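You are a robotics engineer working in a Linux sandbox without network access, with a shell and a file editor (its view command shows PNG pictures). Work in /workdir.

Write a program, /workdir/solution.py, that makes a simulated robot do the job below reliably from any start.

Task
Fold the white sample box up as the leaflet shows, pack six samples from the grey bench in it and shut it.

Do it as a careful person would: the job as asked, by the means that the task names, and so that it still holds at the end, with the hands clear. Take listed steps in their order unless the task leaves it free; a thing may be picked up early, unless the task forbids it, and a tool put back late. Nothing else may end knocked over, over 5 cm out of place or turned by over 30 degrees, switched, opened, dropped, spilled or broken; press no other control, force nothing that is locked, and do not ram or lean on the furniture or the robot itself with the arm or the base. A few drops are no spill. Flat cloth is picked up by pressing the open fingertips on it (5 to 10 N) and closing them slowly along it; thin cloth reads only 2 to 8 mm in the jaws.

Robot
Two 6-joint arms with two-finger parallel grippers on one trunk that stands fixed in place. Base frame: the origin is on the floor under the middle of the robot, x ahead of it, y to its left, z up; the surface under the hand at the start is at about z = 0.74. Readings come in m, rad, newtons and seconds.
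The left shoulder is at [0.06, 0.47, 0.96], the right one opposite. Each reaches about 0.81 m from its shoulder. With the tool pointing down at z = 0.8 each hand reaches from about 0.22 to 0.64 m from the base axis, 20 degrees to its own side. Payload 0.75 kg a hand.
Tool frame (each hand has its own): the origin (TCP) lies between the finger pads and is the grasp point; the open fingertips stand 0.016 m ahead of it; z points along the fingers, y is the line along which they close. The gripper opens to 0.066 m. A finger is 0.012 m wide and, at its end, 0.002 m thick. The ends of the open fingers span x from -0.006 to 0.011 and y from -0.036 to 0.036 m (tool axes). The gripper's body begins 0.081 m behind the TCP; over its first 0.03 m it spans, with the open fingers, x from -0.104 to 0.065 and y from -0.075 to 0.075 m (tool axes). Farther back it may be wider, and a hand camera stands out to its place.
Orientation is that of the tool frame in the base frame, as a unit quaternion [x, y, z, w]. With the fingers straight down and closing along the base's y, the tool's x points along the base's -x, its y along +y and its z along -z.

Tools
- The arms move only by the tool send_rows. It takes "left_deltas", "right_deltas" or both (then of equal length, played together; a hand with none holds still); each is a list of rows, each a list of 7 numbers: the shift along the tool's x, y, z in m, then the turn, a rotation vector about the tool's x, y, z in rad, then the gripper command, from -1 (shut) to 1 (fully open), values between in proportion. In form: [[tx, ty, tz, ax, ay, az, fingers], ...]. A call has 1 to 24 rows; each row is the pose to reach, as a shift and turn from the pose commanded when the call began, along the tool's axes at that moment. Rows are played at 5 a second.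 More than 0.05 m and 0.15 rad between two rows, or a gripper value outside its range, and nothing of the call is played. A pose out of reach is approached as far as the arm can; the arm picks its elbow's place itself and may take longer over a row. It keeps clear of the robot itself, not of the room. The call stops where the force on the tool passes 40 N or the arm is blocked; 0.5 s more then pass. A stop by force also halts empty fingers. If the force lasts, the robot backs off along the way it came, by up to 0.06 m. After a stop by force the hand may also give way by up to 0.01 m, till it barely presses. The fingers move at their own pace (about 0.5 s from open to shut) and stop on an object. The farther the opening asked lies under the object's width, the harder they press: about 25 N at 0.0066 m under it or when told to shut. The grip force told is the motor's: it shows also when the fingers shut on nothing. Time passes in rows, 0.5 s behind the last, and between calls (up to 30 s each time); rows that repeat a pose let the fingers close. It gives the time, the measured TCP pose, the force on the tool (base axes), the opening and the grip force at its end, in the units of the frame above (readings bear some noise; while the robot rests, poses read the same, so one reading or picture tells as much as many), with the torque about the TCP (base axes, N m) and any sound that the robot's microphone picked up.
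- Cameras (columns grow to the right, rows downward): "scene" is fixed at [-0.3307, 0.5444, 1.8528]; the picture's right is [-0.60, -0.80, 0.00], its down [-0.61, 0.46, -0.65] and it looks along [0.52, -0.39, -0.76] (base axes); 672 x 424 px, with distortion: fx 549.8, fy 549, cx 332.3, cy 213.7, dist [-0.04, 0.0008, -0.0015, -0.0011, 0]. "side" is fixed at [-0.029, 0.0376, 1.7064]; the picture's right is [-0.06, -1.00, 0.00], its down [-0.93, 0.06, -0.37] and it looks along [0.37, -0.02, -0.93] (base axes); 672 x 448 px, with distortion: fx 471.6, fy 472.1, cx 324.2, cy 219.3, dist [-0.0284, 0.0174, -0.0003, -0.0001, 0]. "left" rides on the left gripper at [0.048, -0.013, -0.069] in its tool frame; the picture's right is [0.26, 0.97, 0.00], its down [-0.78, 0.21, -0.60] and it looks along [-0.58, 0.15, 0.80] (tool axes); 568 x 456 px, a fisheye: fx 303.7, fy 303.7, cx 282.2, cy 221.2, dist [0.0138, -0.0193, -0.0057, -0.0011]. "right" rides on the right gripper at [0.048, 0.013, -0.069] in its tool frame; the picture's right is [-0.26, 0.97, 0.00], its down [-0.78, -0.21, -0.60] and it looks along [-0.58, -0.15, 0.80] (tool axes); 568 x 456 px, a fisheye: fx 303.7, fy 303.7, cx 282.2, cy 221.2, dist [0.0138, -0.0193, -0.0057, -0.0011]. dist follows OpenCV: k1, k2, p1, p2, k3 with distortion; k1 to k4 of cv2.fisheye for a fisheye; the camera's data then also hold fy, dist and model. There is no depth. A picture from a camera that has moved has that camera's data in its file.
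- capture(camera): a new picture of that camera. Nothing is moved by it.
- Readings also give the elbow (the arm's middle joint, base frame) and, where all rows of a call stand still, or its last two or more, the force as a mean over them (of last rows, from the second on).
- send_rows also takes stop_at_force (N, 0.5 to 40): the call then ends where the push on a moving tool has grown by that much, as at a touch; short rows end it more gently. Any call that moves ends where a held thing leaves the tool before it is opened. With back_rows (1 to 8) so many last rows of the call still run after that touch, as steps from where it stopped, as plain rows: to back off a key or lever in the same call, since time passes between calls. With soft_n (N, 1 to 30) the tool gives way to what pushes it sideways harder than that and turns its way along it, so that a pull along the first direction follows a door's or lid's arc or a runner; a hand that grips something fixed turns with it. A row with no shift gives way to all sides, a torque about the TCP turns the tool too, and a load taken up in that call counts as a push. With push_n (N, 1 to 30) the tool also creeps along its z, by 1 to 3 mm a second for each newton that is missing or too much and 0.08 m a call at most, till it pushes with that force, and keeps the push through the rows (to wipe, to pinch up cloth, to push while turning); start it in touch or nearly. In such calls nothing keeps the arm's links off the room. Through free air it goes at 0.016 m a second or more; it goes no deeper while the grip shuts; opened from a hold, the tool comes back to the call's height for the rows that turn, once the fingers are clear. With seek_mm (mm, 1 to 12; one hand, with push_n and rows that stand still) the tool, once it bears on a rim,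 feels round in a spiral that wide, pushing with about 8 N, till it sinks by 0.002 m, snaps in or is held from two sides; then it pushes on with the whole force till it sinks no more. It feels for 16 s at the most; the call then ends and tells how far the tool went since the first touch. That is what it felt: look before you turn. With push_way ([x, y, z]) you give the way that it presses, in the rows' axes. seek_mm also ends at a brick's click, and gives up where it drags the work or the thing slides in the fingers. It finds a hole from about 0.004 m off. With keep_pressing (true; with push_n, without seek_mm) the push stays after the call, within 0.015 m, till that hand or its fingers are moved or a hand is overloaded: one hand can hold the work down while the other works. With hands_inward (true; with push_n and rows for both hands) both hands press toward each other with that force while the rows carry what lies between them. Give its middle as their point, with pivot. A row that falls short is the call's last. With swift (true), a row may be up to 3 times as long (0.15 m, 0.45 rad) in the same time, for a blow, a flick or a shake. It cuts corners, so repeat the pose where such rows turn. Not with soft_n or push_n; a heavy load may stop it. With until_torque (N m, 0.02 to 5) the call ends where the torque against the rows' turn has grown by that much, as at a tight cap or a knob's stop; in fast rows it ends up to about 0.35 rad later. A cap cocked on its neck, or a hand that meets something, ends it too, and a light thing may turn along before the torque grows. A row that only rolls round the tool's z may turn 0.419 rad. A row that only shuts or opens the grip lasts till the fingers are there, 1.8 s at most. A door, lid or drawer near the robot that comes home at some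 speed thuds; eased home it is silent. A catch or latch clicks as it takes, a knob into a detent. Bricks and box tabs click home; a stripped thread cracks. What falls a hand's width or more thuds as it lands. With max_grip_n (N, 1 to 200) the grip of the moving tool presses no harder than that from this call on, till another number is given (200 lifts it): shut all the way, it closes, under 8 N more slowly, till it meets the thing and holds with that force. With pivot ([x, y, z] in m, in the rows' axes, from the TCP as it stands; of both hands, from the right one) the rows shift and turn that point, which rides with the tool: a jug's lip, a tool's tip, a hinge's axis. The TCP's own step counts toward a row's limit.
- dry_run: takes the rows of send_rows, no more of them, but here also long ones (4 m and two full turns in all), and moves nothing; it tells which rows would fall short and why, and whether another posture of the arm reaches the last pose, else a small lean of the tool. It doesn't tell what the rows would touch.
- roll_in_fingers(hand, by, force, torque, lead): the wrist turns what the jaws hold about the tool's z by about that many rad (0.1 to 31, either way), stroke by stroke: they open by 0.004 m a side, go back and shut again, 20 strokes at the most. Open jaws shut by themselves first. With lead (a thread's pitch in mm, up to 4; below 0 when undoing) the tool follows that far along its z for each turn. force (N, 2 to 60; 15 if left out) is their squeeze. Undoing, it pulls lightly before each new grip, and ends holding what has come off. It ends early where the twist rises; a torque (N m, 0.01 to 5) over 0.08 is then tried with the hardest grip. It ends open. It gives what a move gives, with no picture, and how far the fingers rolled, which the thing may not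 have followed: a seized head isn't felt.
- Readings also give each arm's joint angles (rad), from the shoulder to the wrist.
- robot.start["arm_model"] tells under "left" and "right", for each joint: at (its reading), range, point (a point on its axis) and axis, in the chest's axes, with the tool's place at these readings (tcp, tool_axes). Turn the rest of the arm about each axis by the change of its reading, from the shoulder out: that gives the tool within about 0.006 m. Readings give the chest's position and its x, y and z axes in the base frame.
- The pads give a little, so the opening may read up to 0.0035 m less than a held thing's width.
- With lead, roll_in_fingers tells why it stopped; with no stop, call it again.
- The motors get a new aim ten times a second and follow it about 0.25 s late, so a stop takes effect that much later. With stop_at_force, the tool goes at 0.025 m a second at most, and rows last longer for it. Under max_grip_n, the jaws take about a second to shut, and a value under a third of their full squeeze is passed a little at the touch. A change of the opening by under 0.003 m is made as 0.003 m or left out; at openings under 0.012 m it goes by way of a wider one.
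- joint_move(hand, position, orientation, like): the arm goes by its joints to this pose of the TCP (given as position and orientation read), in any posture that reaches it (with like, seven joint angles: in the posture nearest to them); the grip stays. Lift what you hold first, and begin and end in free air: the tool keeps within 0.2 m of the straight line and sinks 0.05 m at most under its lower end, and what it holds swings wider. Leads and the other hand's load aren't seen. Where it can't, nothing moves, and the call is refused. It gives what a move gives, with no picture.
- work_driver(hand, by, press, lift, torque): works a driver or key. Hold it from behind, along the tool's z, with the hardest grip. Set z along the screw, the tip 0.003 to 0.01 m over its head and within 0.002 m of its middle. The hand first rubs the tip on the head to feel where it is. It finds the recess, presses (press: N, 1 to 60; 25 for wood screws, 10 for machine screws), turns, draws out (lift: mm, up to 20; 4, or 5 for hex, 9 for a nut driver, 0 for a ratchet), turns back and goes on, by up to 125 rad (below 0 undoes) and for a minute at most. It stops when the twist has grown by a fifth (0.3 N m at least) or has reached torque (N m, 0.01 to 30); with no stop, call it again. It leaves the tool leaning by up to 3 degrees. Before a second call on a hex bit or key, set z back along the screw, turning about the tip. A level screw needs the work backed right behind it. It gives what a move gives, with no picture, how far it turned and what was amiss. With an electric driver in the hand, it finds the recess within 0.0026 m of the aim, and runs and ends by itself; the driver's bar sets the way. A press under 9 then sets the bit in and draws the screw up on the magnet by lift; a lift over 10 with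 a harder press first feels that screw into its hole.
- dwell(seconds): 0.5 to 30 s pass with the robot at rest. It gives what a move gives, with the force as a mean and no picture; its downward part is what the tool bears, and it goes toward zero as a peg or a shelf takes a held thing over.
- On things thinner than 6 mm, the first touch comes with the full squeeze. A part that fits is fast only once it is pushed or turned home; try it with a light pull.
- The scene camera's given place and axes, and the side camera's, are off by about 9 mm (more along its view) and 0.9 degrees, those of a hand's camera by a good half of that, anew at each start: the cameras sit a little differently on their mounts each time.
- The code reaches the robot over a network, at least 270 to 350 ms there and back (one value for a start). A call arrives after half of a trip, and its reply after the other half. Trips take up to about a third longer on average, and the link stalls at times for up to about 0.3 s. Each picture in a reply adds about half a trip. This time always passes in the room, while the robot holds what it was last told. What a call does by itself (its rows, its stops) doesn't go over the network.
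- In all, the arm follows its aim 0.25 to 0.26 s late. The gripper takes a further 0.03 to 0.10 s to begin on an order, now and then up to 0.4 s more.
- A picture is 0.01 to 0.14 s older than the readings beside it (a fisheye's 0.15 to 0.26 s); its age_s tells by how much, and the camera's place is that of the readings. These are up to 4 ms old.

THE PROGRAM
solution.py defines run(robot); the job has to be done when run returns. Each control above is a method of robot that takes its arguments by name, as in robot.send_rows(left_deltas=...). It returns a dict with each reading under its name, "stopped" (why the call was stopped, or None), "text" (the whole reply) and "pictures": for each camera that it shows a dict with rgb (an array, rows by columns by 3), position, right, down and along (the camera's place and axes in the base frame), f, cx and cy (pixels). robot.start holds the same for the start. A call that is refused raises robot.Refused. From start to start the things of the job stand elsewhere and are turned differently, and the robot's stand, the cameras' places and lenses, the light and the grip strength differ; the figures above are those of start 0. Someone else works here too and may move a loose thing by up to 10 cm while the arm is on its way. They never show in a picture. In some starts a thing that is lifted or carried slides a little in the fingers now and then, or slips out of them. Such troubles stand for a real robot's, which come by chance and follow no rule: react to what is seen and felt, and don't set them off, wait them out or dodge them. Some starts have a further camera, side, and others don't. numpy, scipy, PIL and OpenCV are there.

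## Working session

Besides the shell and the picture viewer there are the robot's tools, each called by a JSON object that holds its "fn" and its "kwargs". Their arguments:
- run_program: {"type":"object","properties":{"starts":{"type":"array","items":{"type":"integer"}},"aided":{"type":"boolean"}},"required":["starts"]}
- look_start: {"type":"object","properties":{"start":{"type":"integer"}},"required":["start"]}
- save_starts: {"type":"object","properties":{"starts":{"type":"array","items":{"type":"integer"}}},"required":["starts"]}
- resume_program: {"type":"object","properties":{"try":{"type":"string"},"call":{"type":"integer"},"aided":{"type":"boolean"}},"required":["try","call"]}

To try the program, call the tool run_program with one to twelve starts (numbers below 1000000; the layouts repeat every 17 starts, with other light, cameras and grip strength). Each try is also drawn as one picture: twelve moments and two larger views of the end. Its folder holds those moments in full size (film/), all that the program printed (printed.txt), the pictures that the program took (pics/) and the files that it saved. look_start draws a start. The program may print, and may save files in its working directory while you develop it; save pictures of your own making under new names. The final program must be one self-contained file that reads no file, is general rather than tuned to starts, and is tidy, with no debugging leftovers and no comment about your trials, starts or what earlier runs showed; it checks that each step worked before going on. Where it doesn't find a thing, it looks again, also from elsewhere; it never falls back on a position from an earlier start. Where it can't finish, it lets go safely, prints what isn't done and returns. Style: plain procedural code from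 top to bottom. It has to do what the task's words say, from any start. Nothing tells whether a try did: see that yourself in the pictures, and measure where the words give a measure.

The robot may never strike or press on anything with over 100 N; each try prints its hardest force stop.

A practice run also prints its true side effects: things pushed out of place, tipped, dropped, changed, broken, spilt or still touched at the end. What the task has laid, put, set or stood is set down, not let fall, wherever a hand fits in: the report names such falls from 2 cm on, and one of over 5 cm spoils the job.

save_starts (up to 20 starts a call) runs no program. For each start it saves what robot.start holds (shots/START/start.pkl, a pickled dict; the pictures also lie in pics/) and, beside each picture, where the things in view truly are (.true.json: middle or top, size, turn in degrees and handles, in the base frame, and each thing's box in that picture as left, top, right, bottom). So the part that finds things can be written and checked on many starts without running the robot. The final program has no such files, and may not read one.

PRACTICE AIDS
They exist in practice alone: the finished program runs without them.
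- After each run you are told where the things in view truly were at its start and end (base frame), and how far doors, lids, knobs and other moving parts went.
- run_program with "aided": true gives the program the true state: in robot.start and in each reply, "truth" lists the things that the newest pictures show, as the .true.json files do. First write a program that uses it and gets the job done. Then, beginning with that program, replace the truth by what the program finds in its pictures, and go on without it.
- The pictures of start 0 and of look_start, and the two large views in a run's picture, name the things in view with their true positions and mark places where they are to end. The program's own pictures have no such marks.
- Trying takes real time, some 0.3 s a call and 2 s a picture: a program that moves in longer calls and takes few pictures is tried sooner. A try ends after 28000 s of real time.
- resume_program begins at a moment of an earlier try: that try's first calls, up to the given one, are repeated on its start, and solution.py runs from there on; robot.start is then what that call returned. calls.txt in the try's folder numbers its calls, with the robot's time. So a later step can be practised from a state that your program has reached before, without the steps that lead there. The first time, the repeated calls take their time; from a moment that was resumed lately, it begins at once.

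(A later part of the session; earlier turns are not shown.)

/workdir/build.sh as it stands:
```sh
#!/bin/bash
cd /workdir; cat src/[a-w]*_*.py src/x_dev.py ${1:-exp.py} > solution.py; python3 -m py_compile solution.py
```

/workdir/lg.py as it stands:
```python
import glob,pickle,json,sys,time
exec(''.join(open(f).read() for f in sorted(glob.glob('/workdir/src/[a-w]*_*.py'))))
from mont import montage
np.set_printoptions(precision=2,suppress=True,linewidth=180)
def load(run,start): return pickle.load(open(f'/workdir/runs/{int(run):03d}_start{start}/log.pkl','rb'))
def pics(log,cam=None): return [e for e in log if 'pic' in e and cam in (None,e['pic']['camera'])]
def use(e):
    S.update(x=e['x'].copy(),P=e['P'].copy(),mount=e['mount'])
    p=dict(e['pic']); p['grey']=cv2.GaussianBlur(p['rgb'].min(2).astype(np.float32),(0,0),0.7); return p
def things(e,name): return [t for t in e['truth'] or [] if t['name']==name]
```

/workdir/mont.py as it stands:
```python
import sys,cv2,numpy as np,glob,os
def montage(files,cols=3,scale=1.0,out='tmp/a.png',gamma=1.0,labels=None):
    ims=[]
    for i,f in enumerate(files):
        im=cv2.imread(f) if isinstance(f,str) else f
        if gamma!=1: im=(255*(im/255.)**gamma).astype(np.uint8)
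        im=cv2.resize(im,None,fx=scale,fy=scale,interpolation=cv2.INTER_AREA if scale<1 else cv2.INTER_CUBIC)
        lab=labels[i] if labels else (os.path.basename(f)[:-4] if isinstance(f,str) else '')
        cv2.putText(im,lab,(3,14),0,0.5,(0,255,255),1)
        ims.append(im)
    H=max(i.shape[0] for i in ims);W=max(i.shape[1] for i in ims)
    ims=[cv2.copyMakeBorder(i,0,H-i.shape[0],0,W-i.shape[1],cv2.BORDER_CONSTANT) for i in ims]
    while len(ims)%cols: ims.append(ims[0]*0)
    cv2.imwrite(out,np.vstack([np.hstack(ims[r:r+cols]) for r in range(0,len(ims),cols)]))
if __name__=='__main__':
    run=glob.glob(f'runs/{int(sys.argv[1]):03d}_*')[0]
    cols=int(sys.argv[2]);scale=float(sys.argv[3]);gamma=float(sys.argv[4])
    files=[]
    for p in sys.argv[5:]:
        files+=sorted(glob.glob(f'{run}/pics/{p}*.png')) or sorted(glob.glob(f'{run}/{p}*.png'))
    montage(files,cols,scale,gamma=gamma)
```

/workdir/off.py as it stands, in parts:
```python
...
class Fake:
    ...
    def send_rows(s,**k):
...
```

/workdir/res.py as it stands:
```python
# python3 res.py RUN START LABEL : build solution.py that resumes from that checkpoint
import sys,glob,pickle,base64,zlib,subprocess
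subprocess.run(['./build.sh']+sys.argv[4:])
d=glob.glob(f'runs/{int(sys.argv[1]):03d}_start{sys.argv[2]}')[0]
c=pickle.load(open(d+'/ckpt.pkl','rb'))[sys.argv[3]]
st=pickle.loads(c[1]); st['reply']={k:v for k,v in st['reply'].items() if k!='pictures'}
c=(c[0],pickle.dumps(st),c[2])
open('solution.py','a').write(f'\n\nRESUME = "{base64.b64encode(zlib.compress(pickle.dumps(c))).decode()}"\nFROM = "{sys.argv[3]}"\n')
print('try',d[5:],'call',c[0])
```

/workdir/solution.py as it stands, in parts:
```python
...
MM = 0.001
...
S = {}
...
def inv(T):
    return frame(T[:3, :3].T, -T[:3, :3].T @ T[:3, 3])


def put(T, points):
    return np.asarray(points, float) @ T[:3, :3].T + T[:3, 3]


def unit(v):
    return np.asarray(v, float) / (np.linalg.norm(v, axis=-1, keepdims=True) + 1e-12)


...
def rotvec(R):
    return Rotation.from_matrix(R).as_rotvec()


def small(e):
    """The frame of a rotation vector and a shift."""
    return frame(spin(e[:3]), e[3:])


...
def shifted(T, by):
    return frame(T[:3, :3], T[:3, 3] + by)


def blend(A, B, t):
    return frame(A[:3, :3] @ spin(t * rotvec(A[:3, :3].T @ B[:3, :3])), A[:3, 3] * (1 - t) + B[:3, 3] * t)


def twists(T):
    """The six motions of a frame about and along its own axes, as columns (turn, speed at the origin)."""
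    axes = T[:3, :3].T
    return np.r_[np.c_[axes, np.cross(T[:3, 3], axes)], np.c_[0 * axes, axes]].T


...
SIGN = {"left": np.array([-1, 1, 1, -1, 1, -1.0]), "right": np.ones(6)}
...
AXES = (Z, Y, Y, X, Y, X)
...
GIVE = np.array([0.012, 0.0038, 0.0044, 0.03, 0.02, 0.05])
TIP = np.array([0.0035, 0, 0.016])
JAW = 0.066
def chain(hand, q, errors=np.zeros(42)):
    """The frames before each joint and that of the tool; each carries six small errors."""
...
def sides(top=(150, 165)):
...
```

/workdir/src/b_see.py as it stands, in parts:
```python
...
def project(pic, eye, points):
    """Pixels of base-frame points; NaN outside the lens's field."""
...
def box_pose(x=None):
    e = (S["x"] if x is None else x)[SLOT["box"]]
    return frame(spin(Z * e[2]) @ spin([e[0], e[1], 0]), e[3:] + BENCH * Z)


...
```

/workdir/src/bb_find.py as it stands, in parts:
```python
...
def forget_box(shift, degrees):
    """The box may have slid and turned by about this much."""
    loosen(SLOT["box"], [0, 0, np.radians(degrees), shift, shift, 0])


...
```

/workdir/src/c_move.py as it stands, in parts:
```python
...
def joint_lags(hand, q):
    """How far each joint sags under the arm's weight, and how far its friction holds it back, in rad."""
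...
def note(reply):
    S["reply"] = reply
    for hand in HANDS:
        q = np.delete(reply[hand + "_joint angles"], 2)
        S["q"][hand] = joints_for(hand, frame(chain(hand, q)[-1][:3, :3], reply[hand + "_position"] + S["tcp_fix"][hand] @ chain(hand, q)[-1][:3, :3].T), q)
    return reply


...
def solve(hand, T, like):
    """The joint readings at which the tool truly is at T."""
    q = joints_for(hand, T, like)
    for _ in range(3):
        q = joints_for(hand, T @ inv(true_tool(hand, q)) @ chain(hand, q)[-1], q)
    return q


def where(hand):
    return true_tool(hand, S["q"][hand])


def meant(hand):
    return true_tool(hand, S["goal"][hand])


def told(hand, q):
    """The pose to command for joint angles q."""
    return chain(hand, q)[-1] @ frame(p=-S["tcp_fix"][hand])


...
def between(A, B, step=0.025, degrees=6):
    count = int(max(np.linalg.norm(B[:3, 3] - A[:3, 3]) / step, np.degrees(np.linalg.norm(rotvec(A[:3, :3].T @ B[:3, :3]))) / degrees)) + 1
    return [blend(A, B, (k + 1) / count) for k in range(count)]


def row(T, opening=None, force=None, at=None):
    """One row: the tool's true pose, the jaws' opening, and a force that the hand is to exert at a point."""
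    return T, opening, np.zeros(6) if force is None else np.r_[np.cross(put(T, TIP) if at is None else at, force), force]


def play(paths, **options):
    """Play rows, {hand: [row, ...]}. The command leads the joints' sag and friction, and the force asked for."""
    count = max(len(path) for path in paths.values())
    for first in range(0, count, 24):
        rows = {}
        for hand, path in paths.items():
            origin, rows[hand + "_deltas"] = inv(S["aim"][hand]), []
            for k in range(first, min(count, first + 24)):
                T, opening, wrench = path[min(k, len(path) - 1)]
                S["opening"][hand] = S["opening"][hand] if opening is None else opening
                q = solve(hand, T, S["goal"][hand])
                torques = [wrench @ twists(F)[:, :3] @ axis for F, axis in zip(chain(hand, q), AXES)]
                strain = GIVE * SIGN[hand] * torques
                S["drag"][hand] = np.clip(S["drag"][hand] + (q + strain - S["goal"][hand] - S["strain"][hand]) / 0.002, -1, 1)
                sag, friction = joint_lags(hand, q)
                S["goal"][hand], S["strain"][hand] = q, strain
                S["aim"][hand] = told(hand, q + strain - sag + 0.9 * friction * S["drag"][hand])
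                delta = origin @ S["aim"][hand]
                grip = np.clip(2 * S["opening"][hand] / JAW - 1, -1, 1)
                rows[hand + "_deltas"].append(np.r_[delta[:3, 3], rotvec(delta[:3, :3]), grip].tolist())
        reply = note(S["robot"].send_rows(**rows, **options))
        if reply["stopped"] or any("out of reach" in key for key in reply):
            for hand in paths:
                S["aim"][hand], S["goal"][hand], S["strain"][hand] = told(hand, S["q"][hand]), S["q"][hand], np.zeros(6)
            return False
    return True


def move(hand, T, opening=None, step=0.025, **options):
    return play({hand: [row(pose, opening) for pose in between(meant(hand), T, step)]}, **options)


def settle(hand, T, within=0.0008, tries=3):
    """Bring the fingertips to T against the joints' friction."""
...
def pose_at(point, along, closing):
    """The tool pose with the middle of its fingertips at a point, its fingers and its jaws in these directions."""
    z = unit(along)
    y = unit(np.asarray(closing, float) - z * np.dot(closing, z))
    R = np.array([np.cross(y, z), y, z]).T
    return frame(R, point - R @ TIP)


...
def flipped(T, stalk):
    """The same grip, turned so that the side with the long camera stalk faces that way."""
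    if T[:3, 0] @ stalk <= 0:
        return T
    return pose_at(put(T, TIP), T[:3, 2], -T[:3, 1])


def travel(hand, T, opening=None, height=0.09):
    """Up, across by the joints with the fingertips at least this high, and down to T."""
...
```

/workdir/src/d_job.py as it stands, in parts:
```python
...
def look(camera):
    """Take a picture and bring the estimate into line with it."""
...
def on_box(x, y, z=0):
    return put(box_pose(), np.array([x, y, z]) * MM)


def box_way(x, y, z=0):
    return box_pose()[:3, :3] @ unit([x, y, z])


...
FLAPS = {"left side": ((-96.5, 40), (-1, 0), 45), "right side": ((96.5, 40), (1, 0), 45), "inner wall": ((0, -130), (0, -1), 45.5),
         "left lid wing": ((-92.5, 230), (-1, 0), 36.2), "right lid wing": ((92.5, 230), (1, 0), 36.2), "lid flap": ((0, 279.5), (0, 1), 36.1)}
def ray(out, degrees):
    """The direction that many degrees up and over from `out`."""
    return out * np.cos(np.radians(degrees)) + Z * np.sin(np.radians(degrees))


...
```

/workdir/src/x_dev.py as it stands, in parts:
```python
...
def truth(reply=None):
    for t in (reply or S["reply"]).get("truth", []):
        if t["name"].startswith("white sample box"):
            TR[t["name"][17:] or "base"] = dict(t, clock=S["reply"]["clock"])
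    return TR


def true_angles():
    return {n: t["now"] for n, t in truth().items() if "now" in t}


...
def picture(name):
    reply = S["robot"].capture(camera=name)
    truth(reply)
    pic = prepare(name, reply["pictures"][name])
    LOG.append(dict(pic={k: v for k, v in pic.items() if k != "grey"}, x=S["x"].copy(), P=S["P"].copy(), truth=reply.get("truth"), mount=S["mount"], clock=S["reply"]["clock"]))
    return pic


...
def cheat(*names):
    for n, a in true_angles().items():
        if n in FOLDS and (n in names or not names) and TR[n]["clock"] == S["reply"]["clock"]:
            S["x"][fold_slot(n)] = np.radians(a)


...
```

{"fn": "run_program", "kwargs": {"starts": [7,2], "aided": true}}

```text
start 7: the program ran to its end; ended at 301 s after 114 calls; force stops 0; side effects: sample box is still touched; picture: runs/017_start7/film.png
truly, at the start (base frame, m): white sample box middle [0.389, 0.145, 0.741], turned 8.0 degrees; sample middle [0.488, -0.149, 0.749], turned -88.0 degrees; white sample box inside top [0.389, 0.146, 0.743], turned 8.0 degrees; sample middle [0.519, -0.224, 0.749], turned -82.0 degrees; sample middle [0.422, -0.239, 0.749], turned -78.0 degrees; sample middle [0.321, -0.248, 0.749], turned -67.0 degrees; sample middle [0.405, -0.112, 0.749], turned -96.0 degrees; sample middle [0.318, -0.102, 0.749], turned -119.0 degrees; white sample box front wall middle [0.403, 0.041, 0.741], turned to -0.0 degrees (shut 90.0, open 0.0); white sample box left front ear middle [0.285, 0.023, 0.741], turned to -0.0 degrees (shut 90.0, open 0.0); white sample box wall top middle [0.406, 0.016, 0.741], turned to -0.0 degrees (shut 90.0, open 0.0); white sample box inner wall middle [0.41, -0.01, 0.741], turned to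 0.0 degrees (shut 90.0, open 0.0); white sample box left side middle [0.271, 0.129, 0.741], turned to 0.0 degrees (shut 90.0, open 0.0); white sample box right front ear middle [0.521, 0.054, 0.741], turned to -0.0 degrees (shut 90.0, open 0.0); white sample box back wall middle [0.375, 0.248, 0.741], turned to -0.0 degrees (shut 90.0, open 0.0); white sample box right side middle [0.507, 0.16, 0.741], turned to 0.0 degrees (shut 90.0, open 0.0)
truly, at the end (base frame, m): white sample box middle [0.41, 0.103, 0.741], turned 4.0 degrees; sample middle [0.591, -0.37, 0.749], turned -179.0 degrees; white sample box inside top [0.41, 0.105, 0.743], turned 4.0 degrees; sample middle [0.511, -0.37, 0.749], turned 179.0 degrees; sample middle [0.43, -0.371, 0.749], turned -177.0 degrees; sample middle [0.349, -0.372, 0.749], turned -178.0 degrees; sample middle [0.59, -0.294, 0.749], turned 179.0 degrees; sample middle [0.509, -0.294, 0.749], turned -179.0 degrees; white sample box front wall middle [0.416, -0.001, 0.742], turned to 0.1 degrees (shut 90.0, open 0.0); white sample box wall top middle [0.418, -0.027, 0.742], turned to 0.0 degrees (shut 90.0, open 0.0); white sample box inner wall middle [0.42, -0.052, 0.742], turned to 0.0 degrees (shut 90.0, open 0.0); white sample box right side middle [0.529, 0.111, 0.741], turned to 0.0 degrees (shut 90.0, open 0.0); white sample box right back ear middle [0.522, 0.214, 0.742], turned to 0.0 degrees (shut 90.0, open 0.0); white sample box left front ear middle [0.298, -0.011, 0.744], turned to 0.0 degrees (shut 90.0, open 0.0); white sample box right front ear middle [0.535, 0.004, 0.742], turned to 0.0 degrees (shut 90.0, open 0.0); white sample box left side middle [0.291, 0.095, 0.744], turned to 5.4 degrees (shut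 90.0, open 0.0)
truly, parts that move: white sample box front wall turns from 90 (shut) to 0 (open) degrees: -0 at the start, -0 to 0.1 on the way, 0.1 at the end; white sample box left front ear turns from 90 (shut) to 0 (open) degrees: -0 at the start, -0 to -0 on the way, 0 at the end; white sample box wall top turns from 90 (shut) to 0 (open) degrees: -0 at the start, -0 to -0 on the way, 0 at the end; white sample box inner wall turns from 90 (shut) to 0 (open) degrees: 0 at the start, 0 to 0 on the way, 0 at the end; white sample box left side turns from 90 (shut) to 0 (open) degrees: 0 at the start, 0 to 5.4 on the way, 5.4 at the end; white sample box right front ear turns from 90 (shut) to 0 (open) degrees: -0 at the start, -0 to -0 on the way, 0 at the end; white sample box back wall turns from 90 (shut) to 0 (open) degrees: -0 at the start, -0 to -0 on the way, -0 at the end; white sample box right side turns from 90 (shut) to 0 (open) degrees: 0 at the start, 0 to 0.1 on the way, 0 at the end
   look left err 4,-1,-0.3 
   look left err 4,-2,-0.6 
   look left err 5,-2,-0.5 
   look right err 5,-3,-0.4 
   look right err 2,-6,-1.1 
   look right err 3,-5,-1.0 
33s surveyed: box 389,145,8 
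144s cleared: box 389,145,8 
ckpt cleared 57
   look left err 2,-5,-0.9 
   look left err 2,-5,-0.2 
   look left err 1,-5,-0.2 
   look left err 2,-5,-0.2 
201s shifted: box 408,103,2 
ckpt shifted 74
   look left err 3,-4,-0.3 
210s hover: box 408,103,2  |l -113,38,7 lag 1.4,-2.0,0.9 w63.0 g0 F-1,2,-4
212s edge: box 407,103,2  |l -113,40,0 lag -1.7,-0.3,-1.2 w58.7 g0 F-3,3,9
219s squeeze: box 407,103,2  |l -113,40,0 lag -0.8,-0.2,-1.2 w57.5 g10 F-2,-4,20
224s lifted: box 402,106,2 ls=5 |l -93,47,3 lag 8.5,7.2,-19.0 w0.0 g18 F-3,1,5
228s rest: box 412,101,3 ls=5 |l -100,40,56 lag -2.1,-0.5,-1.5 w63.3 g0 F-0,0,-5
   look left err 1,-2,-1.2 ls28/5
236s hover: box 412,101,3 ls?=5 |l 115,39,9 lag 1.0,-0.5,2.6 w63.3 g0 F-16,11,2
239s edge: box 412,101,3 ls?=5 |l 114,40,1 lag 2.4,-0.4,-0.8 w58.9 g0 F13,-9,1
246s squeeze: box 411,102,3 ls?=5 |l 112,41,1 lag 0.4,0.6,-0.7 w57.5 g10 F8,-4,22
250s lifted: box 410,103,3 ls?=5 |l 87,44,3 lag -14.8,4.0,-19.3 w0.7 g0 F2,-2,6
254s rest: box 410,103,3 ls?=5 |l 98,40,57 lag -0.1,-0.0,-0.7 w62.8 g0 F10,-7,-4
   look right err 1,-4,-0.6 ls33/5
262s pin: box 410,103,4 ls?=5 |r -1,-66,4 lag -0.7,-0.7,-2.1 w59.8 g0 F-2,-0,18
   look left err 1,-2,-1.7 ls29/5
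275s upright: box 410,103,4 ls=5 |l -75,43,38 lag 10.5,3.1,2.5 w24.6 g0 F-6,6,1
279s over 150: box 410,103,4 ls=5 |l -53,44,17 lag 2.5,4.1,-2.7 w24.6 g0 F-6,6,3
284s rest: box 410,103,4 ls=5 |l -100,41,69 lag -1.6,0.8,-2.7 w24.6 g0 F-1,0,-5
293s upright: box 410,103,4 ls?=5 |l 73,34,38 lag -13.3,-6.3,-3.6 w24.6 g0 F12,-9,-4
296s over 165: box 410,103,4 ls?=5 |l 45,42,5 lag -6.5,2.3,-6.7 w24.6 g0 F3,-1,3
301s rest: box 410,103,4 ls=5 |l 91,42,83 lag -0.9,1.6,-2.4 w24.6 g0 F-1,1,-4
ckpt sides 114

start 2: the program crashed; ended at 59 s after 28 calls; force stops 0; side effects: sample was let fall 3 cm into its place; picture: runs/017_start2/film.png
truly, at the start (base frame, m): white sample box middle [0.465, 0.236, 0.741], turned 31.0 degrees; sample middle [0.601, -0.061, 0.749], turned -93.0 degrees; white sample box inside top [0.464, 0.238, 0.743], turned 31.0 degrees; sample middle [0.499, -0.082, 0.749], turned -85.0 degrees; sample middle [0.413, -0.07, 0.749], turned -60.0 degrees; sample middle [0.527, -0.165, 0.749], turned -94.0 degrees; sample middle [0.531, 0.02, 0.749], turned -68.0 degrees; sample middle [0.394, 0.012, 0.749], turned -81.0 degrees; white sample box left side middle [0.363, 0.175, 0.741], turned to 0.0 degrees (shut 90.0, open 0.0); white sample box left front ear middle [0.417, 0.084, 0.741], turned to -0.0 degrees (shut 90.0, open 0.0); white sample box left back ear middle [0.31, 0.265, 0.741], turned to 0.0 degrees (shut 90.0, open 0.0); white sample box front wall middle [0.518, 0.147, 0.741], turned to -0.0 degrees (shut 90.0, open 0.0); white sample box back wall middle [0.412, 0.326, 0.741], turned to -0.0 degrees (shut 90.0, open 0.0); white sample box wall top middle [0.532, 0.125, 0.741], turned to -0.0 degrees (shut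 90.0, open 0.0); white sample box inner wall middle [0.545, 0.103, 0.741], turned to 0.0 degrees (shut 90.0, open 0.0); white sample box left lid wing middle [0.266, 0.358, 0.741], turned to 0.0 degrees (shut 90.0, open 0.0)
truly, at the end (base frame, m): white sample box middle [0.465, 0.236, 0.741], turned 31.0 degrees; sample middle [0.529, -0.169, 0.749], turned -98.0 degrees; white sample box inside top [0.464, 0.238, 0.743], turned 31.0 degrees; sample middle [0.499, -0.082, 0.749], turned -85.0 degrees; sample middle [0.413, -0.07, 0.749], turned -60.0 degrees; sample middle [0.394, 0.012, 0.749], turned -81.0 degrees; sample middle [0.531, 0.02, 0.749], turned -68.0 degrees; sample middle [0.601, -0.061, 0.749], turned -93.0 degrees; white sample box left back ear middle [0.31, 0.265, 0.741], turned to 0.0 degrees (shut 90.0, open 0.0); white sample box left lid wing middle [0.266, 0.358, 0.741], turned to 0.0 degrees (shut 90.0, open 0.0); white sample box back wall middle [0.412, 0.326, 0.741], turned to -0.0 degrees (shut 90.0, open 0.0); white sample box lid middle [0.361, 0.411, 0.741], turned to -0.0 degrees (shut 90.0, open 0.0); white sample box left side middle [0.363, 0.175, 0.741], turned to 0.0 degrees (shut 90.0, open 0.0); white sample box lid flap middle [0.313, 0.492, 0.741], turned to 0.0 degrees (shut 90.0, open 0.0); white sample box right lid wing middle [0.453, 0.469, 0.741], turned to 0.0 degrees (shut 90.0, open 0.0); white sample box right back ear middle [0.514, 0.386, 0.741], turned to 0.0 degrees (shut 90.0, open 0.0)
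truly, parts that move: white sample box left side turns from 90 (shut) to 0 (open) degrees: 0 at the start, 0 to 0 on the way, 0 at the end; white sample box left front ear turns from 90 (shut) to 0 (open) degrees: -0 at the start, -0 to -0 on the way, -0 at the end; white sample box left back ear turns from 90 (shut) to 0 (open) degrees: 0 at the start, 0 to 0 on the way, 0 at the end; white sample box front wall turns from 90 (shut) to 0 (open) degrees: -0 at the start, -0 to -0 on the way, -0 at the end; white sample box back wall turns from 90 (shut) to 0 (open) degrees: -0 at the start, -0 to -0 on the way, -0 at the end; white sample box wall top turns from 90 (shut) to 0 (open) degrees: -0 at the start, -0 to -0 on the way, -0 at the end; white sample box inner wall turns from 90 (shut) to 0 (open) degrees: 0 at the start, 0 to 0 on the way, 0 at the end; white sample box left lid wing turns from 90 (shut) to 0 (open) degrees: 0 at the start, 0 to 0 on the way, 0 at the end
   look left err -7,-3,4.2 
   look left err -3,3,1.3 
   look left err -2,3,-0.1 
   look right err -5,-3,-0.7 
   look right err -4,-2,-0.6 
   look right err -4,-2,-0.5 
35s surveyed: box 465,236,31 
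   ## stopped in row 5 (right hand): the held thing left the tool; the commanded pose is now the measured one
Traceback (most recent call last):
  File "solution.py", line 1082, in run
    experiment(robot)
    ~~~~~~~~~~^^^^^^^
  File "solution.py", line 1120, in experiment
    clear_bench(); tell("cleared")
    ~~~~~~~~~~~^^
  File "solution.py", line 825, in clear_bench
    if set_down(place @ grip, 0.045):
       ~~~~~~~~^^^^^^^^^^^^^^^^^^^^^
  File "solution.py", line 803, in set_down
    travel("right", shifted(T, Z * 0.012), height=height)
    ~~~~~~^^^^^^^^^^^^^^^^^^^^^^^^^^^^^^^^^^^^^^^^^^^^^^^
  File "solution.py", line 671, in travel
    raise Stuck(f"the {hand} hand was stopped on its way")
<run_path>.Stuck: the right hand was stopped on its way
```

```bash
cd /workdir; for r in 008_start11 008_start4 010_start11 011_start11 011_start4; do echo == $r; grep -v '^ ' runs/$r/printed.txt | cut -c1-130 | head -22; done; tail -42 runs/008_start11/solution.py
```

```text
== 008_start11
left view 176 251
left view 128 181
left view 140 189
left view 180 236
37s down: box [0.48, 0.226, 0.741] 1.0 t0 |  | l tip [-110.9   -1.     1.6] lag [ 0.6 -1.  12.2] w 65.9 g 0.2 F [-10.7   9.4  28. 
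39s squeeze: box [0.48, 0.226, 0.741] 0.0 t0 |  | l tip [-112.6   -1.     0.9] lag [-1.3 -1.  11.4] w 62.0 g 8.1 F [-11.    7.8  3
41s lift 6 w57: box [0.482, 0.225, 0.741] 1.0 t0 | ls=4 | l tip [-109.1   -2.8    2.8] lag [ 3.6 -2.8 11. ] w 58.9 g 7.8 F [-10.2 
43s lift 12 w57: box [0.482, 0.224, 0.741] 1.0 t0 | ls=11 | l tip [-108.6   -3.1    5.5] lag [ 3.8 -3.1 11.3] w 58.5 g 8.1 F [-12.
46s lift 18 w57: box [0.483, 0.224, 0.741] 1.0 t0 | ls=17 | l tip [-108.    -3.4    7.9] lag [ 3.8 -3.4 11.4] w 58.1 g 8.0 F [-8.8
47s lift 24 w56: box [0.483, 0.224, 0.741] 1.0 t0 | ls=23 | l tip [-107.1   -3.3   10.5] lag [ 4.  -3.3 11.8] w 57.3 g 8.0 F [-9.4
49s lift 30 w56: box [0.483, 0.224, 0.741] 1.0 t0 | ls=30 | l tip [-106.2   -3.6   12.7] lag [ 3.9 -3.6 11.9] w 56.6 g 7.9 F [-7.9
52s lift 40 w55: box [0.483, 0.224, 0.741] 1.0 t0 | ls=40 | l tip [-104.8   -3.9   16.4] lag [ 3.2 -3.9 12.2] w 53.8 g 6.0 F [-8.2
54s lift 50 w53: box [0.483, 0.224, 0.741] 1.0 t0 | ls=45 | l tip [-107.2   -3.9   18.2] lag [-1.9 -3.9 11.2] w 46.4 g 6.1 F [-11.
stopped: stopped in row 1 (left hand): the held thing left the tool; the commanded pose is now the measured one
55s lift 60 w52: box [0.482, 0.225, 0.742] 1.0 t0 | ls=18 | l tip [-104.3   -3.3   11.6] lag [-2.1 -3.3  2.2] w 20.3 g 0.1 F [-2.2
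58s shut: box [0.482, 0.225, 0.742] 1.0 t0 | ls=18 | l tip [-103.9   -3.5   11.2] lag [-1.8 -3.5  1.8] w 0.0 g 2.2 F [ 6.2 -2.6 -1
60s open: box [0.489, 0.225, 0.742] 1.0 t0 | ls=18 | l tip [-107.3   -3.8   25.4] lag [-5.2 -3.8  4. ] w 49.5 g 0.0 F [ 8.4 -4.8 -
61s away: box [0.489, 0.225, 0.742] 1.0 t0 | ls=18 | l tip [-137.4   -1.5   89.3] lag [-15.3  -1.5  -0.1] w 49.5 g 0.1 F [ 8.8 -4.
68s wait: box [0.489, 0.225, 0.742] 1.0 t0 | ls=18
74s wait: box [0.489, 0.225, 0.742] 1.0 t0 | ls=18
== 008_start4
left view 182 253
left view 133 187
left view 130 180
left view 165 236
38s down: box [0.448, 0.206, 0.741] -3.0 t0 |  | l tip [-111.5   -1.9    1.2] lag [-0.  -1.9  9.7] w 66.0 g 0.1 F [-12.5   9.5  27
40s squeeze: box [0.448, 0.206, 0.741] -3.0 t0 |  | l tip [-112.1   -2.1    0.9] lag [-0.9 -2.1  9.4] w 64.5 g 5.1 F [-7.9  6.9 29
42s lift 6 w57: box [0.45, 0.205, 0.741] -3.0 t0 | ls=4 | l tip [-109.6   -2.7    2.7] lag [ 3.1 -2.7  8.8] w 60.7 g 8.5 F [-11.  
44s lift 12 w57: box [0.45, 0.205, 0.741] -3.0 t0 | ls=10 | l tip [-109.    -3.1    5.5] lag [ 3.4 -3.1  9.3] w 60.4 g 7.8 F [-9.4
46s lift 18 w57: box [0.45, 0.205, 0.741] -3.0 t0 | ls=17 | l tip [-108.5   -3.     7.9] lag [ 3.4 -3.   9.5] w 59.8 g 5.6 F [-9.4
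48s lift 24 w56: box [0.45, 0.205, 0.741] -3.0 t0 | ls=4 | l tip [-106.2   -3.2    9.8] lag [ 4.9 -3.2  9. ] w 55.0 g 0.0 F [-4.8 
50s lift 30 w56: box [0.44, 0.205, 0.741] -4.0 t0 | ls=4 | l tip [-104.    -1.9    7.9] lag [ 6.1 -1.9  5.1] w 28.1 g 0.5 F [-2.1 
52s lift 40 w55: box [0.432, 0.205, 0.742] -5.0 t0 | ls=4 | l tip [-108.7   -0.4    6.5] lag [-0.7 -0.4  0.4] w 0.0 g 14.2 F [-8.1
54s shut: box [0.432, 0.205, 0.742] -5.0 t0 | ls=4 | l tip [-108.5   -0.6    6.6] lag [-0.5 -0.6  0.5] w 0.0 g 14.1 F [-7.6  3.3  
56s open: box [0.443, 0.203, 0.742] -5.0 t0 | ls=4 | l tip [-109.3   -1.3   17.8] lag [-1.4 -1.3 -0.4] w 50.3 g 0.1 F [ 2.  -1.8 -
58s away: box [0.443, 0.203, 0.742] -5.0 t0 | ls=4 | l tip [-127.     0.4   85. ] lag [ 1.   0.4 -1.2] w 50.3 g 0.0 F [ 8.6 -4.9 -
65s wait: box [0.443, 0.203, 0.742] -5.0 t0 | ls=4
71s wait: box [0.443, 0.203, 0.742] -5.0 t0 | ls=4
== 010_start11
37s edge: box 480,226,1  |l -113,-1,4 lag -7.0,-0.8,-0.1 w65.9 g0 F-12,6,13
39s press: box 480,226,1  |l -113,-0,1 lag -0.7,-0.2,-0.1 w64.7 g0 F2,-1,20
40s squeeze: box 479,226,0  |l -113,0,1 lag 0.2,0.2,-0.1 w60.8 g3 F2,-2,21
42s lift: box 479,226,0  |l -112,-0,7 lag 0.2,-0.1,-0.6 w59.7 g0 F-4,3,19
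45s lift: box 478,226,0  |l -109,-0,13 lag 1.0,-0.4,-1.6 w54.6 g0 F-7,4,23
48s back: box 478,226,0  |l -112,-0,10 lag -0.8,-0.0,-0.4 w60.1 g0 F4,-3,14
50s level: box 479,226,0  |l -115,-0,3 lag -1.3,-0.1,-0.0 w65.5 g0 F5,-3,3
== 011_start11
38s edge: box 477,227,0  |l -114,1,1 lag 0.8,0.6,-0.1 w60.1 g1 F7,-3,-1
39s press: box 477,227,0  |l -114,1,1 lag -0.0,0.8,-0.1 w60.1 g2 F3,-2,19
41s squeeze: box 477,227,0  |l -114,1,1 lag 0.0,0.9,-0.1 w59.3 g9 F4,-1,20
43s lift: box 477,227,0 ls=16 |l -114,1,8 lag -0.1,0.5,-0.2 w58.5 g6 F-6,4,21
47s lift: box 477,226,0 ls=34 |l -111,-0,14 lag 0.1,-0.0,-0.6 w56.6 g10 F-10,4,25
48s back: box 477,226,0 ls=23 |l -113,0,10 lag -0.4,0.4,-0.5 w57.7 g7 F4,-3,14
51s level: box 478,226,0 ls=13 |l -117,1,3 lag 0.5,0.9,-0.0 w65.5 g0 F6,-3,1
54s squeeze: box 476,226,0 ls=14 |l -116,1,3 lag -2.1,1.1,0.3 w56.2 g4 F-8,5,25
58s lift 41: box 476,226,0 ls=65 |l -107,-0,20 lag -3.4,-0.4,-0.8 w48.4 g11 F-16,9,30
65s level: box 480,225,0 ls=31 |l -115,-0,3 lag -0.2,-0.3,-0.3 w62.4 g0 F7,-4,1
Traceback (most recent call last):
<run_path>.Stuck
== 011_start4
38s edge: box 447,206,-4  |l -113,-0,1 lag 1.7,-0.2,-0.4 w59.5 g0 F7,-5,-0
40s press: box 447,206,-4  |l -113,-0,1 lag -0.0,-0.3,-0.6 w59.4 g0 F4,-3,14
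41s squeeze: box 447,206,-4  |l -114,-0,1 lag -0.5,-0.3,-0.7 w57.8 g7 F5,-4,13
44s lift: box 447,206,-4  |l -113,-0,7 lag -0.2,-0.3,-1.2 w55.0 g0 F-2,1,15
46s lift: box 447,206,-4  |l -110,-0,13 lag 0.3,-0.4,-2.1 w51.3 g0 F-5,2,12
48s back: box 447,206,-4  |l -112,-0,9 lag -0.2,-0.2,-1.3 w54.0 g0 F7,-6,4
51s level: box 448,206,-4  |l -117,0,3 lag -0.6,0.3,-0.4 w65.8 g0 F6,-4,-0
CENTRES = np.array([(.417,.175),(.374,.135),(.465,.236),(.448,.249),(.448,.206),(.485,.177),(.41,.166),(.389,.145),(.353,.279),(.435,.215),(.404,.239),(.48,.226),(.533,.207),(.498,.181),(.397,.266),(.396,.194),(.404,.22)])


def layout(robot):
    return int(np.linalg.norm(CENTRES - truth(robot.start)["base"]["centre"][:2], axis=1).argmin())


def two_tips(a, b, xdir):
    y = unit(b - a)
    return pose_at((a + b) / 2, np.cross(xdir, y), y), np.linalg.norm(b - a)

def experiment(robot):
    dev_start(robot, ["left"])
    v = layout(robot)
    B = box_pose(); h = "left"
    P = lambda x, y, z: put(B, np.array([x, y, z]) * MM)
    ax = B[:3, :3]
    move(h, pose_at(P(-110, 0, 80), -Z, ax[:, 0]))
    def grip(theta, press, gap=0, inner=-81):
        e = np.array([-96.5 - 45 * np.cos(np.radians(theta)), 0, 1.5 + 45 * np.sin(np.radians(theta))])
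        n = np.array([np.sin(np.radians(theta)), 0, np.cos(np.radians(theta))])
        a = np.array([inner, 0, 3.0]); b = e - n * 1.5; b = b + unit(b - a) * gap
        T, w = two_tips(P(*b), P(*a), ax[:, 1])
        return shifted(T, -Z * press * MM), w
    press = {4: 10, 11: 12}[v]
    T, w = grip(0, 0, 2.5, -79)
    move(h, shifted(T, Z * 0.006)); settle(h, shifted(T, Z * 0.006))
    move(h, shifted(T, -Z * press * MM), step=0.004); tell("down", h)
    T, w = grip(0, press, 0)
    force = {4: 7, 11: 10}.get(v)
    play({h: [(T, 0)] * 8}, max_grip_n=force)
    tell("squeeze", h)
    for k, th in enumerate((6, 12, 18, 24, 30, 40, 50, 60)):
        T, w = grip(th, press, inner=-84)
        play({h: [(p, 0) for p in between(meant(h), T, 0.002, 1.5)]}); tell(f"lift {th} w{w*1000:.0f}", h)
        if th in (12, 30, 60): picture("left")
        if S["reply"]["left_width"] < 0.003: break
    play({h: [(T, 0)] * 5}); tell("shut", h); picture("left")
    play({h: [(shifted(T, Z * 0.012), 0.05)] * 3}); tell("open", h)
    move(h, shifted(T, Z * 0.08 - ax[:, 0] * 0.02)); picture("side"); picture("scene"); tell("away", h)
    for k in range(2):
        note(robot.dwell(seconds=5)); tell("wait")
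```

```bash
cd /workdir
cat > exp.py <<'E'


def tips(hand):
    T = inv(box_pose()) @ where(hand); w = S["reply"][hand + "_width"]
    return [put(T, TIP + Y * s * w / 2) * 1000 for s in (-1, 1)]


def probe(hand, name, stalk, press, squeeze, push, top=36, share=0.15):
    point, way, depth = FLAPS[name]
    inset = 62 - 3 - depth
    def pinch(angle, gap=0.0, force=0.0, push=0.0, lift=0.0, opening=None):
        out, origin = box_way(*way), on_box(*point, 1.5)
        edge = origin + (ray(out, angle) * (depth + gap) + ray(out, angle - 90) * 1.5) * MM
        inner = origin + (-out * inset + Z * (1.5 + 2 * np.sin(np.radians(0.7 * angle)))) * MM
        width = np.linalg.norm(edge - inner)
        T = flipped(pose_at((edge + inner) / 2 + Z * lift, np.cross(np.cross(out, Z), unit(edge - inner)) * -1, edge - inner), stalk)
        return row(T, width if opening is None else opening, -Z * force - out * push, inner + share * (edge - inner) * (angle == 0))
    def say(label, pic=False):
        if pic: picture(hand)
        w3 = np.r_[way, 0]; o = np.r_[point, 0]
        a, b = sorted(tips(hand), key=lambda p: -(p - o) @ w3)
        r = S["reply"]; F = np.array(r[hand + "_force"]) @ box_pose()[:3, :3]
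        print(f"  {label:6s} th={true_angles()[name]:.1f} outer {(a - o) @ w3:.1f},{a[2]:.1f} inner {(b - o) @ w3:.1f},{b[2]:.1f} w{r[hand + '_width'] * 1000:.1f} g{r[hand + '_grasp_force']:.1f} F {F @ w3:.0f},{F[2]:.0f}", truth()["base"]["centre"][:2])
    print(name, press, squeeze, push)
    travel(hand, pinch(0, 4, lift=0.03)[0], pinch(0, 4)[1])
    look(hand)
    move(hand, pinch(0, 4, lift=0.005)[0], step=0.01)
    settle(hand, pinch(0, 4, lift=0.005)[0])
    play({hand: [pinch(0, 4, lift=0.002), pinch(0, 4), pinch(0, 4, 4), pinch(0, 4, 8), pinch(0, 4, 8), pinch(0, 2, 8), pinch(0, 0, 8), pinch(0, -1, 8)]})
    say("edge")
    play({hand: [pinch(0, 0, press * k, push * k, opening=S["opening"][hand]) for k in (0.7, 1)] + [pinch(0, 0, press, push, opening=0)] * 2}, max_grip_n=squeeze)
    say("sq", True)
    for a in range(0, top, 6):
        play({hand: [pinch(angle, 0, press, push, opening=0) for angle in (a + 3, a + 6)]})
        say(f"{a + 6}", a in (0, 12))
        if S["reply"][hand + "_width"] < 0.045: break
    play({hand: [pinch(20, 6, lift=0.015)] * 2}) if S["reply"][hand + "_width"] > 0.045 else None
    T = meant(hand)
    move(hand, shifted(T, Z * 0.04), 0.06, step=0.015, max_grip_n=200)
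    forget_box(0.004, 1); cheat(); say("rest")


def experiment(robot):
    probe("left", "right side", -Y, 20, 12, 4)
    probe("left", "left side", -Y, 27, 18, 0)
    probe("left", "right lid wing", -Y, 20, 12, 0)
    probe("left", "left lid wing", -Y, 27, 18, 4, share=0.4)
E
python3 res.py 17 7 shifted
```

```text
try 017_start7 call 74
```

{"fn": "resume_program", "kwargs": {"try": "017_start7", "call": 74, "aided": true}}

```text
start 7: the program crashed; ended at 226 s after 15 calls; force stops 0; side effects: sample box is still touched; picture: runs/018_start7/film.png
truly, at the start (base frame, m): white sample box middle [0.389, 0.145, 0.741], turned 8.0 degrees; sample middle [0.488, -0.149, 0.749], turned -88.0 degrees; white sample box inside top [0.389, 0.146, 0.743], turned 8.0 degrees; sample middle [0.519, -0.224, 0.749], turned -82.0 degrees; sample middle [0.422, -0.239, 0.749], turned -78.0 degrees; sample middle [0.321, -0.248, 0.749], turned -67.0 degrees; sample middle [0.405, -0.112, 0.749], turned -96.0 degrees; sample middle [0.318, -0.102, 0.749], turned -119.0 degrees; white sample box front wall middle [0.403, 0.041, 0.741], turned to -0.0 degrees (shut 90.0, open 0.0); white sample box left front ear middle [0.285, 0.023, 0.741], turned to -0.0 degrees (shut 90.0, open 0.0); white sample box wall top middle [0.406, 0.016, 0.741], turned to -0.0 degrees (shut 90.0, open 0.0); white sample box inner wall middle [0.41, -0.01, 0.741], turned to 0.0 degrees (shut 90.0, open 0.0); white sample box left side middle [0.271, 0.129, 0.741], turned to 0.0 degrees (shut 90.0, open 0.0); white sample box right front ear middle [0.521, 0.054, 0.741], turned to -0.0 degrees (shut 90.0, open 0.0); white sample box back wall middle [0.375, 0.248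, 0.741], turned to -0.0 degrees (shut 90.0, open 0.0); white sample box right side middle [0.507, 0.16, 0.741], turned to 0.0 degrees (shut 90.0, open 0.0)
truly, at the end (base frame, m): white sample box middle [0.406, 0.103, 0.741], turned 3.0 degrees; sample middle [0.591, -0.37, 0.749], turned -179.0 degrees; white sample box inside top [0.405, 0.104, 0.743], turned 3.0 degrees; sample middle [0.511, -0.37, 0.749], turned 179.0 degrees; sample middle [0.43, -0.371, 0.749], turned -177.0 degrees; sample middle [0.349, -0.372, 0.749], turned -178.0 degrees; sample middle [0.59, -0.294, 0.749], turned 179.0 degrees; sample middle [0.509, -0.294, 0.749], turned -179.0 degrees; white sample box right side middle [0.525, 0.108, 0.742], turned to 0.0 degrees (shut 90.0, open 0.0); white sample box right back ear middle [0.519, 0.212, 0.742], turned to 0.0 degrees (shut 90.0, open 0.0); white sample box back wall middle [0.4, 0.207, 0.742], turned to 0.0 degrees (shut 90.0, open 0.0); white sample box right front ear middle [0.53, 0.002, 0.742], turned to 0.0 degrees (shut 90.0, open 0.0); white sample box front wall middle [0.411, -0.002, 0.742], turned to 0.1 degrees (shut 90.0, open 0.0); white sample box right lid wing middle [0.505, 0.314, 0.742], turned to 0.0 degrees (shut 90.0, open 0.0); white sample box wall top middle [0.412, -0.027, 0.742], turned to 0.0 degrees (shut 90.0, open 0.0); white sample box lid middle [0.396, 0.306, 0.742], turned to -0.0 degrees (shut 90.0, open 0.0)
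truly, parts that move: white sample box front wall turns from 90 (shut) to 0 (open) degrees: -0 at the start, -0 to 0.1 on the way, 0.1 at the end; white sample box left front ear turns from 90 (shut) to 0 (open) degrees: -0 at the start, -0 to -0 on the way, 0 at the end; white sample box wall top turns from 90 (shut) to 0 (open) degrees: -0 at the start, -0 to -0 on the way, 0 at the end; white sample box inner wall turns from 90 (shut) to 0 (open) degrees: 0 at the start, 0 to 0 on the way, 0 at the end; white sample box left side turns from 90 (shut) to 0 (open) degrees: 0 at the start, 0 to 0 on the way, 0 at the end; white sample box right front ear turns from 90 (shut) to 0 (open) degrees: -0 at the start, -0 to -0 on the way, 0 at the end; white sample box back wall turns from 90 (shut) to 0 (open) degrees: -0 at the start, -0 to -0 on the way, 0 at the end; white sample box right side turns from 90 (shut) to 0 (open) degrees: 0 at the start, 0 to 9.5 on the way, 0 at the end
right side 20 12 4
   look left err 2,-5,-0.2 
  edge   th=0.0 outer 46.7,-0.0 inner -12.9,2.5 w59.6 g0.1 F 14,2 [0.409, 0.103]
  sq     th=-0.0 outer 44.8,0.2 inner -12.6,2.9 w57.5 g10.2 F 9,21 [0.408, 0.103]
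  6      th=5.1 outer 42.6,4.1 inner -14.2,2.7 w56.8 g10.2 F 12,12 [0.406, 0.103]
  12     th=9.5 outer 40.6,7.9 inner -14.8,2.6 w55.7 g9.4 F 13,13 [0.405, 0.104]
  18     th=0.0 outer 22.7,8.5 inner -15.0,2.6 w38.2 g0.3 F 3,16 [0.403, 0.104]
Traceback (most recent call last):
  File "solution.py", line 1082, in run
    experiment(robot)
    ~~~~~~~~~~^^^^^^^
  File "solution.py", line 1141, in experiment
    probe("left", "right side", -Y, 20, 12, 4)
    ~~~~~^^^^^^^^^^^^^^^^^^^^^^^^^^^^^^^^^^^^^
  File "solution.py", line 1136, in probe
    move(hand, shifted(T, Z * 0.04), 0.06, step=0.015, max_grip_n=200)
    ~~~~^^^^^^^^^^^^^^^^^^^^^^^^^^^^^^^^^^^^^^^^^^^^^^^^^^^^^^^^^^^^^^
  File "solution.py", line 608, in move
    return play({hand: [row(pose, opening) for pose in between(meant(hand), T, step)]}, **options)
  File "solution.py", line 599, in play
    reply = note(S["robot"].send_rows(**rows, **options))
                 ~~~~~~~~~~~~~~~~~~~~^^^^^^^^^^^^^^^^^^^
  File "solution.py", line 1057, in call
    return getattr(self.robot, name)(**kw)
           ~~~~~~~~~~~~~~~~~~~~~~~~~^^^^^^
Refused: row 1 steps farther than a row can; nothing moved
```

```bash
cd /workdir; cat > tmp/t3.py <<'E'
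exec(open('lg.py').read())
ims=[]
for e in pics(load(18,7),'left')[1:]:
    p=use(e); eye=S['mount']['left']@small(S['x'][42:48])
    for s in (-1,1):
        c=project(p,eye,TIP+Y*s*p['width']/2).astype(int)
        ims.append(cv2.resize(p['rgb'][c[1]-45:c[1]+35,c[0]-50:c[0]+50,::-1],None,fx=4,fy=4,interpolation=cv2.INTER_CUBIC))
montage(ims[::2]+ims[1::2],3,1,gamma=0.6)
E
python3 tmp/t3.py
```

```text
(no output)
```

View /workdir/tmp/a.png

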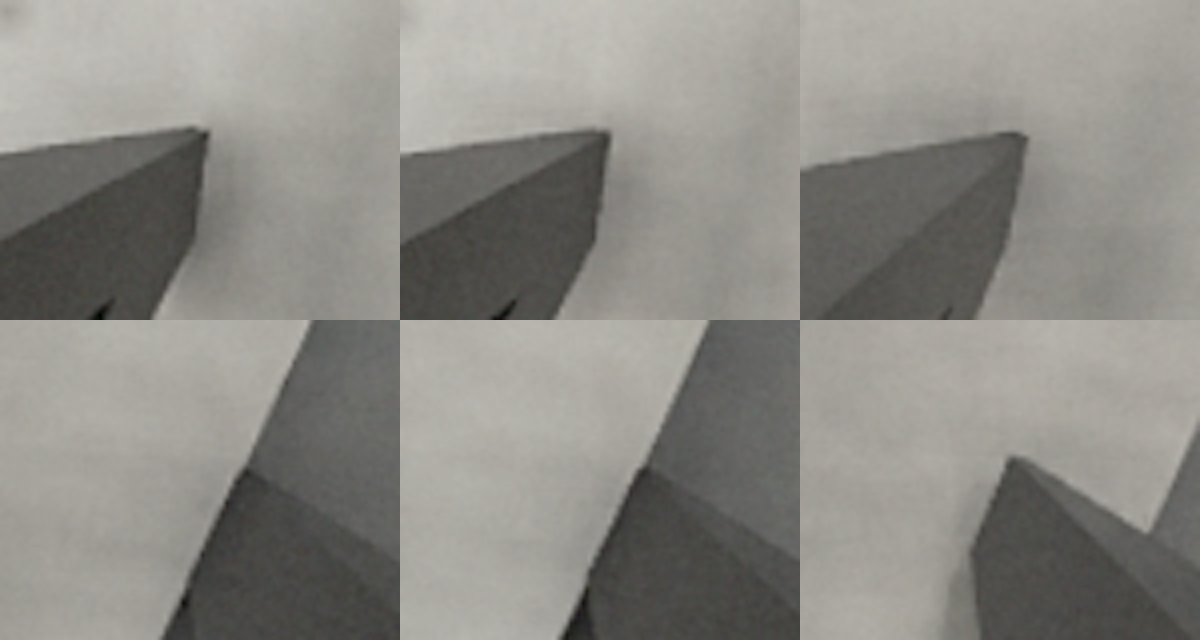

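```bash
cd /workdir; python3 - <<'E'
s=open('/workdir/src/c_move.py').read()
a=s.index('def play(paths'); b=s.index('def move(hand')
s=s[:a]+'''def command(hand, T, opening, wrench):
    """The pose and grip to command for a row. It leads the joints' sag and friction, and the force asked for."""
    q = solve(hand, T, S["goal"][hand])
    strain = GIVE * SIGN[hand] * [wrench @ twists(F)[:, :3] @ axis for F, axis in zip(chain(hand, q), AXES)]
    S["drag"][hand] = np.clip(S["drag"][hand] + (q + strain - S["goal"][hand] - S["strain"][hand]) / 0.002, -1, 1)
    S["goal"][hand], S["strain"][hand] = q, strain
    S["opening"][hand] = S["opening"][hand] if opening is None else opening
    sag, friction = joint_lags(hand, q)
    return told(hand, q + strain - sag + 0.9 * friction * S["drag"][hand]), np.clip(2 * S["opening"][hand] / JAW - 1, -1, 1)


def play(paths, **options):
    """Play rows, {hand: [row, ...]}. False if the robot stopped short."""
    steps, last = [], dict(S["aim"])
    for k in range(max(len(path) for path in paths.values())):
        aims = {hand: command(hand, *path[min(k, len(path) - 1)]) for hand, path in paths.items()}
        parts = max(len(between(last[hand], aim, 0.048, 8.4)) for hand, (aim, _) in aims.items())
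        steps += [{hand: (blend(last[hand], aim, (i + 1) / parts), grip) for hand, (aim, grip) in aims.items()} for i in range(parts)]
        last = {hand: aim for hand, (aim, _) in aims.items()}
    for first in range(0, len(steps), 24):
        rows = {}
        for hand in paths:
            deltas = [(inv(S["aim"][hand]) @ step[hand][0], step[hand][1]) for step in steps[first:first + 24]]
            rows[hand + "_deltas"] = [[*D[:3, 3].tolist(), *rotvec(D[:3, :3]).tolist(), float(grip)] for D, grip in deltas]
            S["aim"][hand] = S["aim"][hand] @ deltas[-1][0]
        reply = note(S["robot"].send_rows(**rows, **options))
        if reply["stopped"] or any("out of reach" in key for key in reply):
            for hand in paths:
                S["aim"][hand], S["goal"][hand], S["strain"][hand] = told(hand, S["q"][hand]), S["q"][hand], np.zeros(6)
            return False
    return True


'''+s[b:]
s=s.replace('''            S["aim"][hand] = S["aim"][hand] @ deltas[-1][0]''','''            S["aim"][hand] = steps[first:first + 24][-1][hand][0]''')
open('/workdir/src/c_move.py','w').write(s)
s=open('/workdir/exp.py').read()
a=s.index('def experiment')
s=s[:a]+'''def experiment(robot):
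    probe("left", "right side", -Y, 30, 20, 0)
    probe("left", "left side", -Y, 27, 16, 0, share=0.5)
    probe("left", "right lid wing", -Y, 20, 12, 0, share=0.5)
    probe("left", "left lid wing", -Y, 30, 25, 0, share=0.4)
'''
open('/workdir/exp.py','w').write(s)
E
python3 res.py 17 7 shifted
```

```text
try 017_start7 call 74
```

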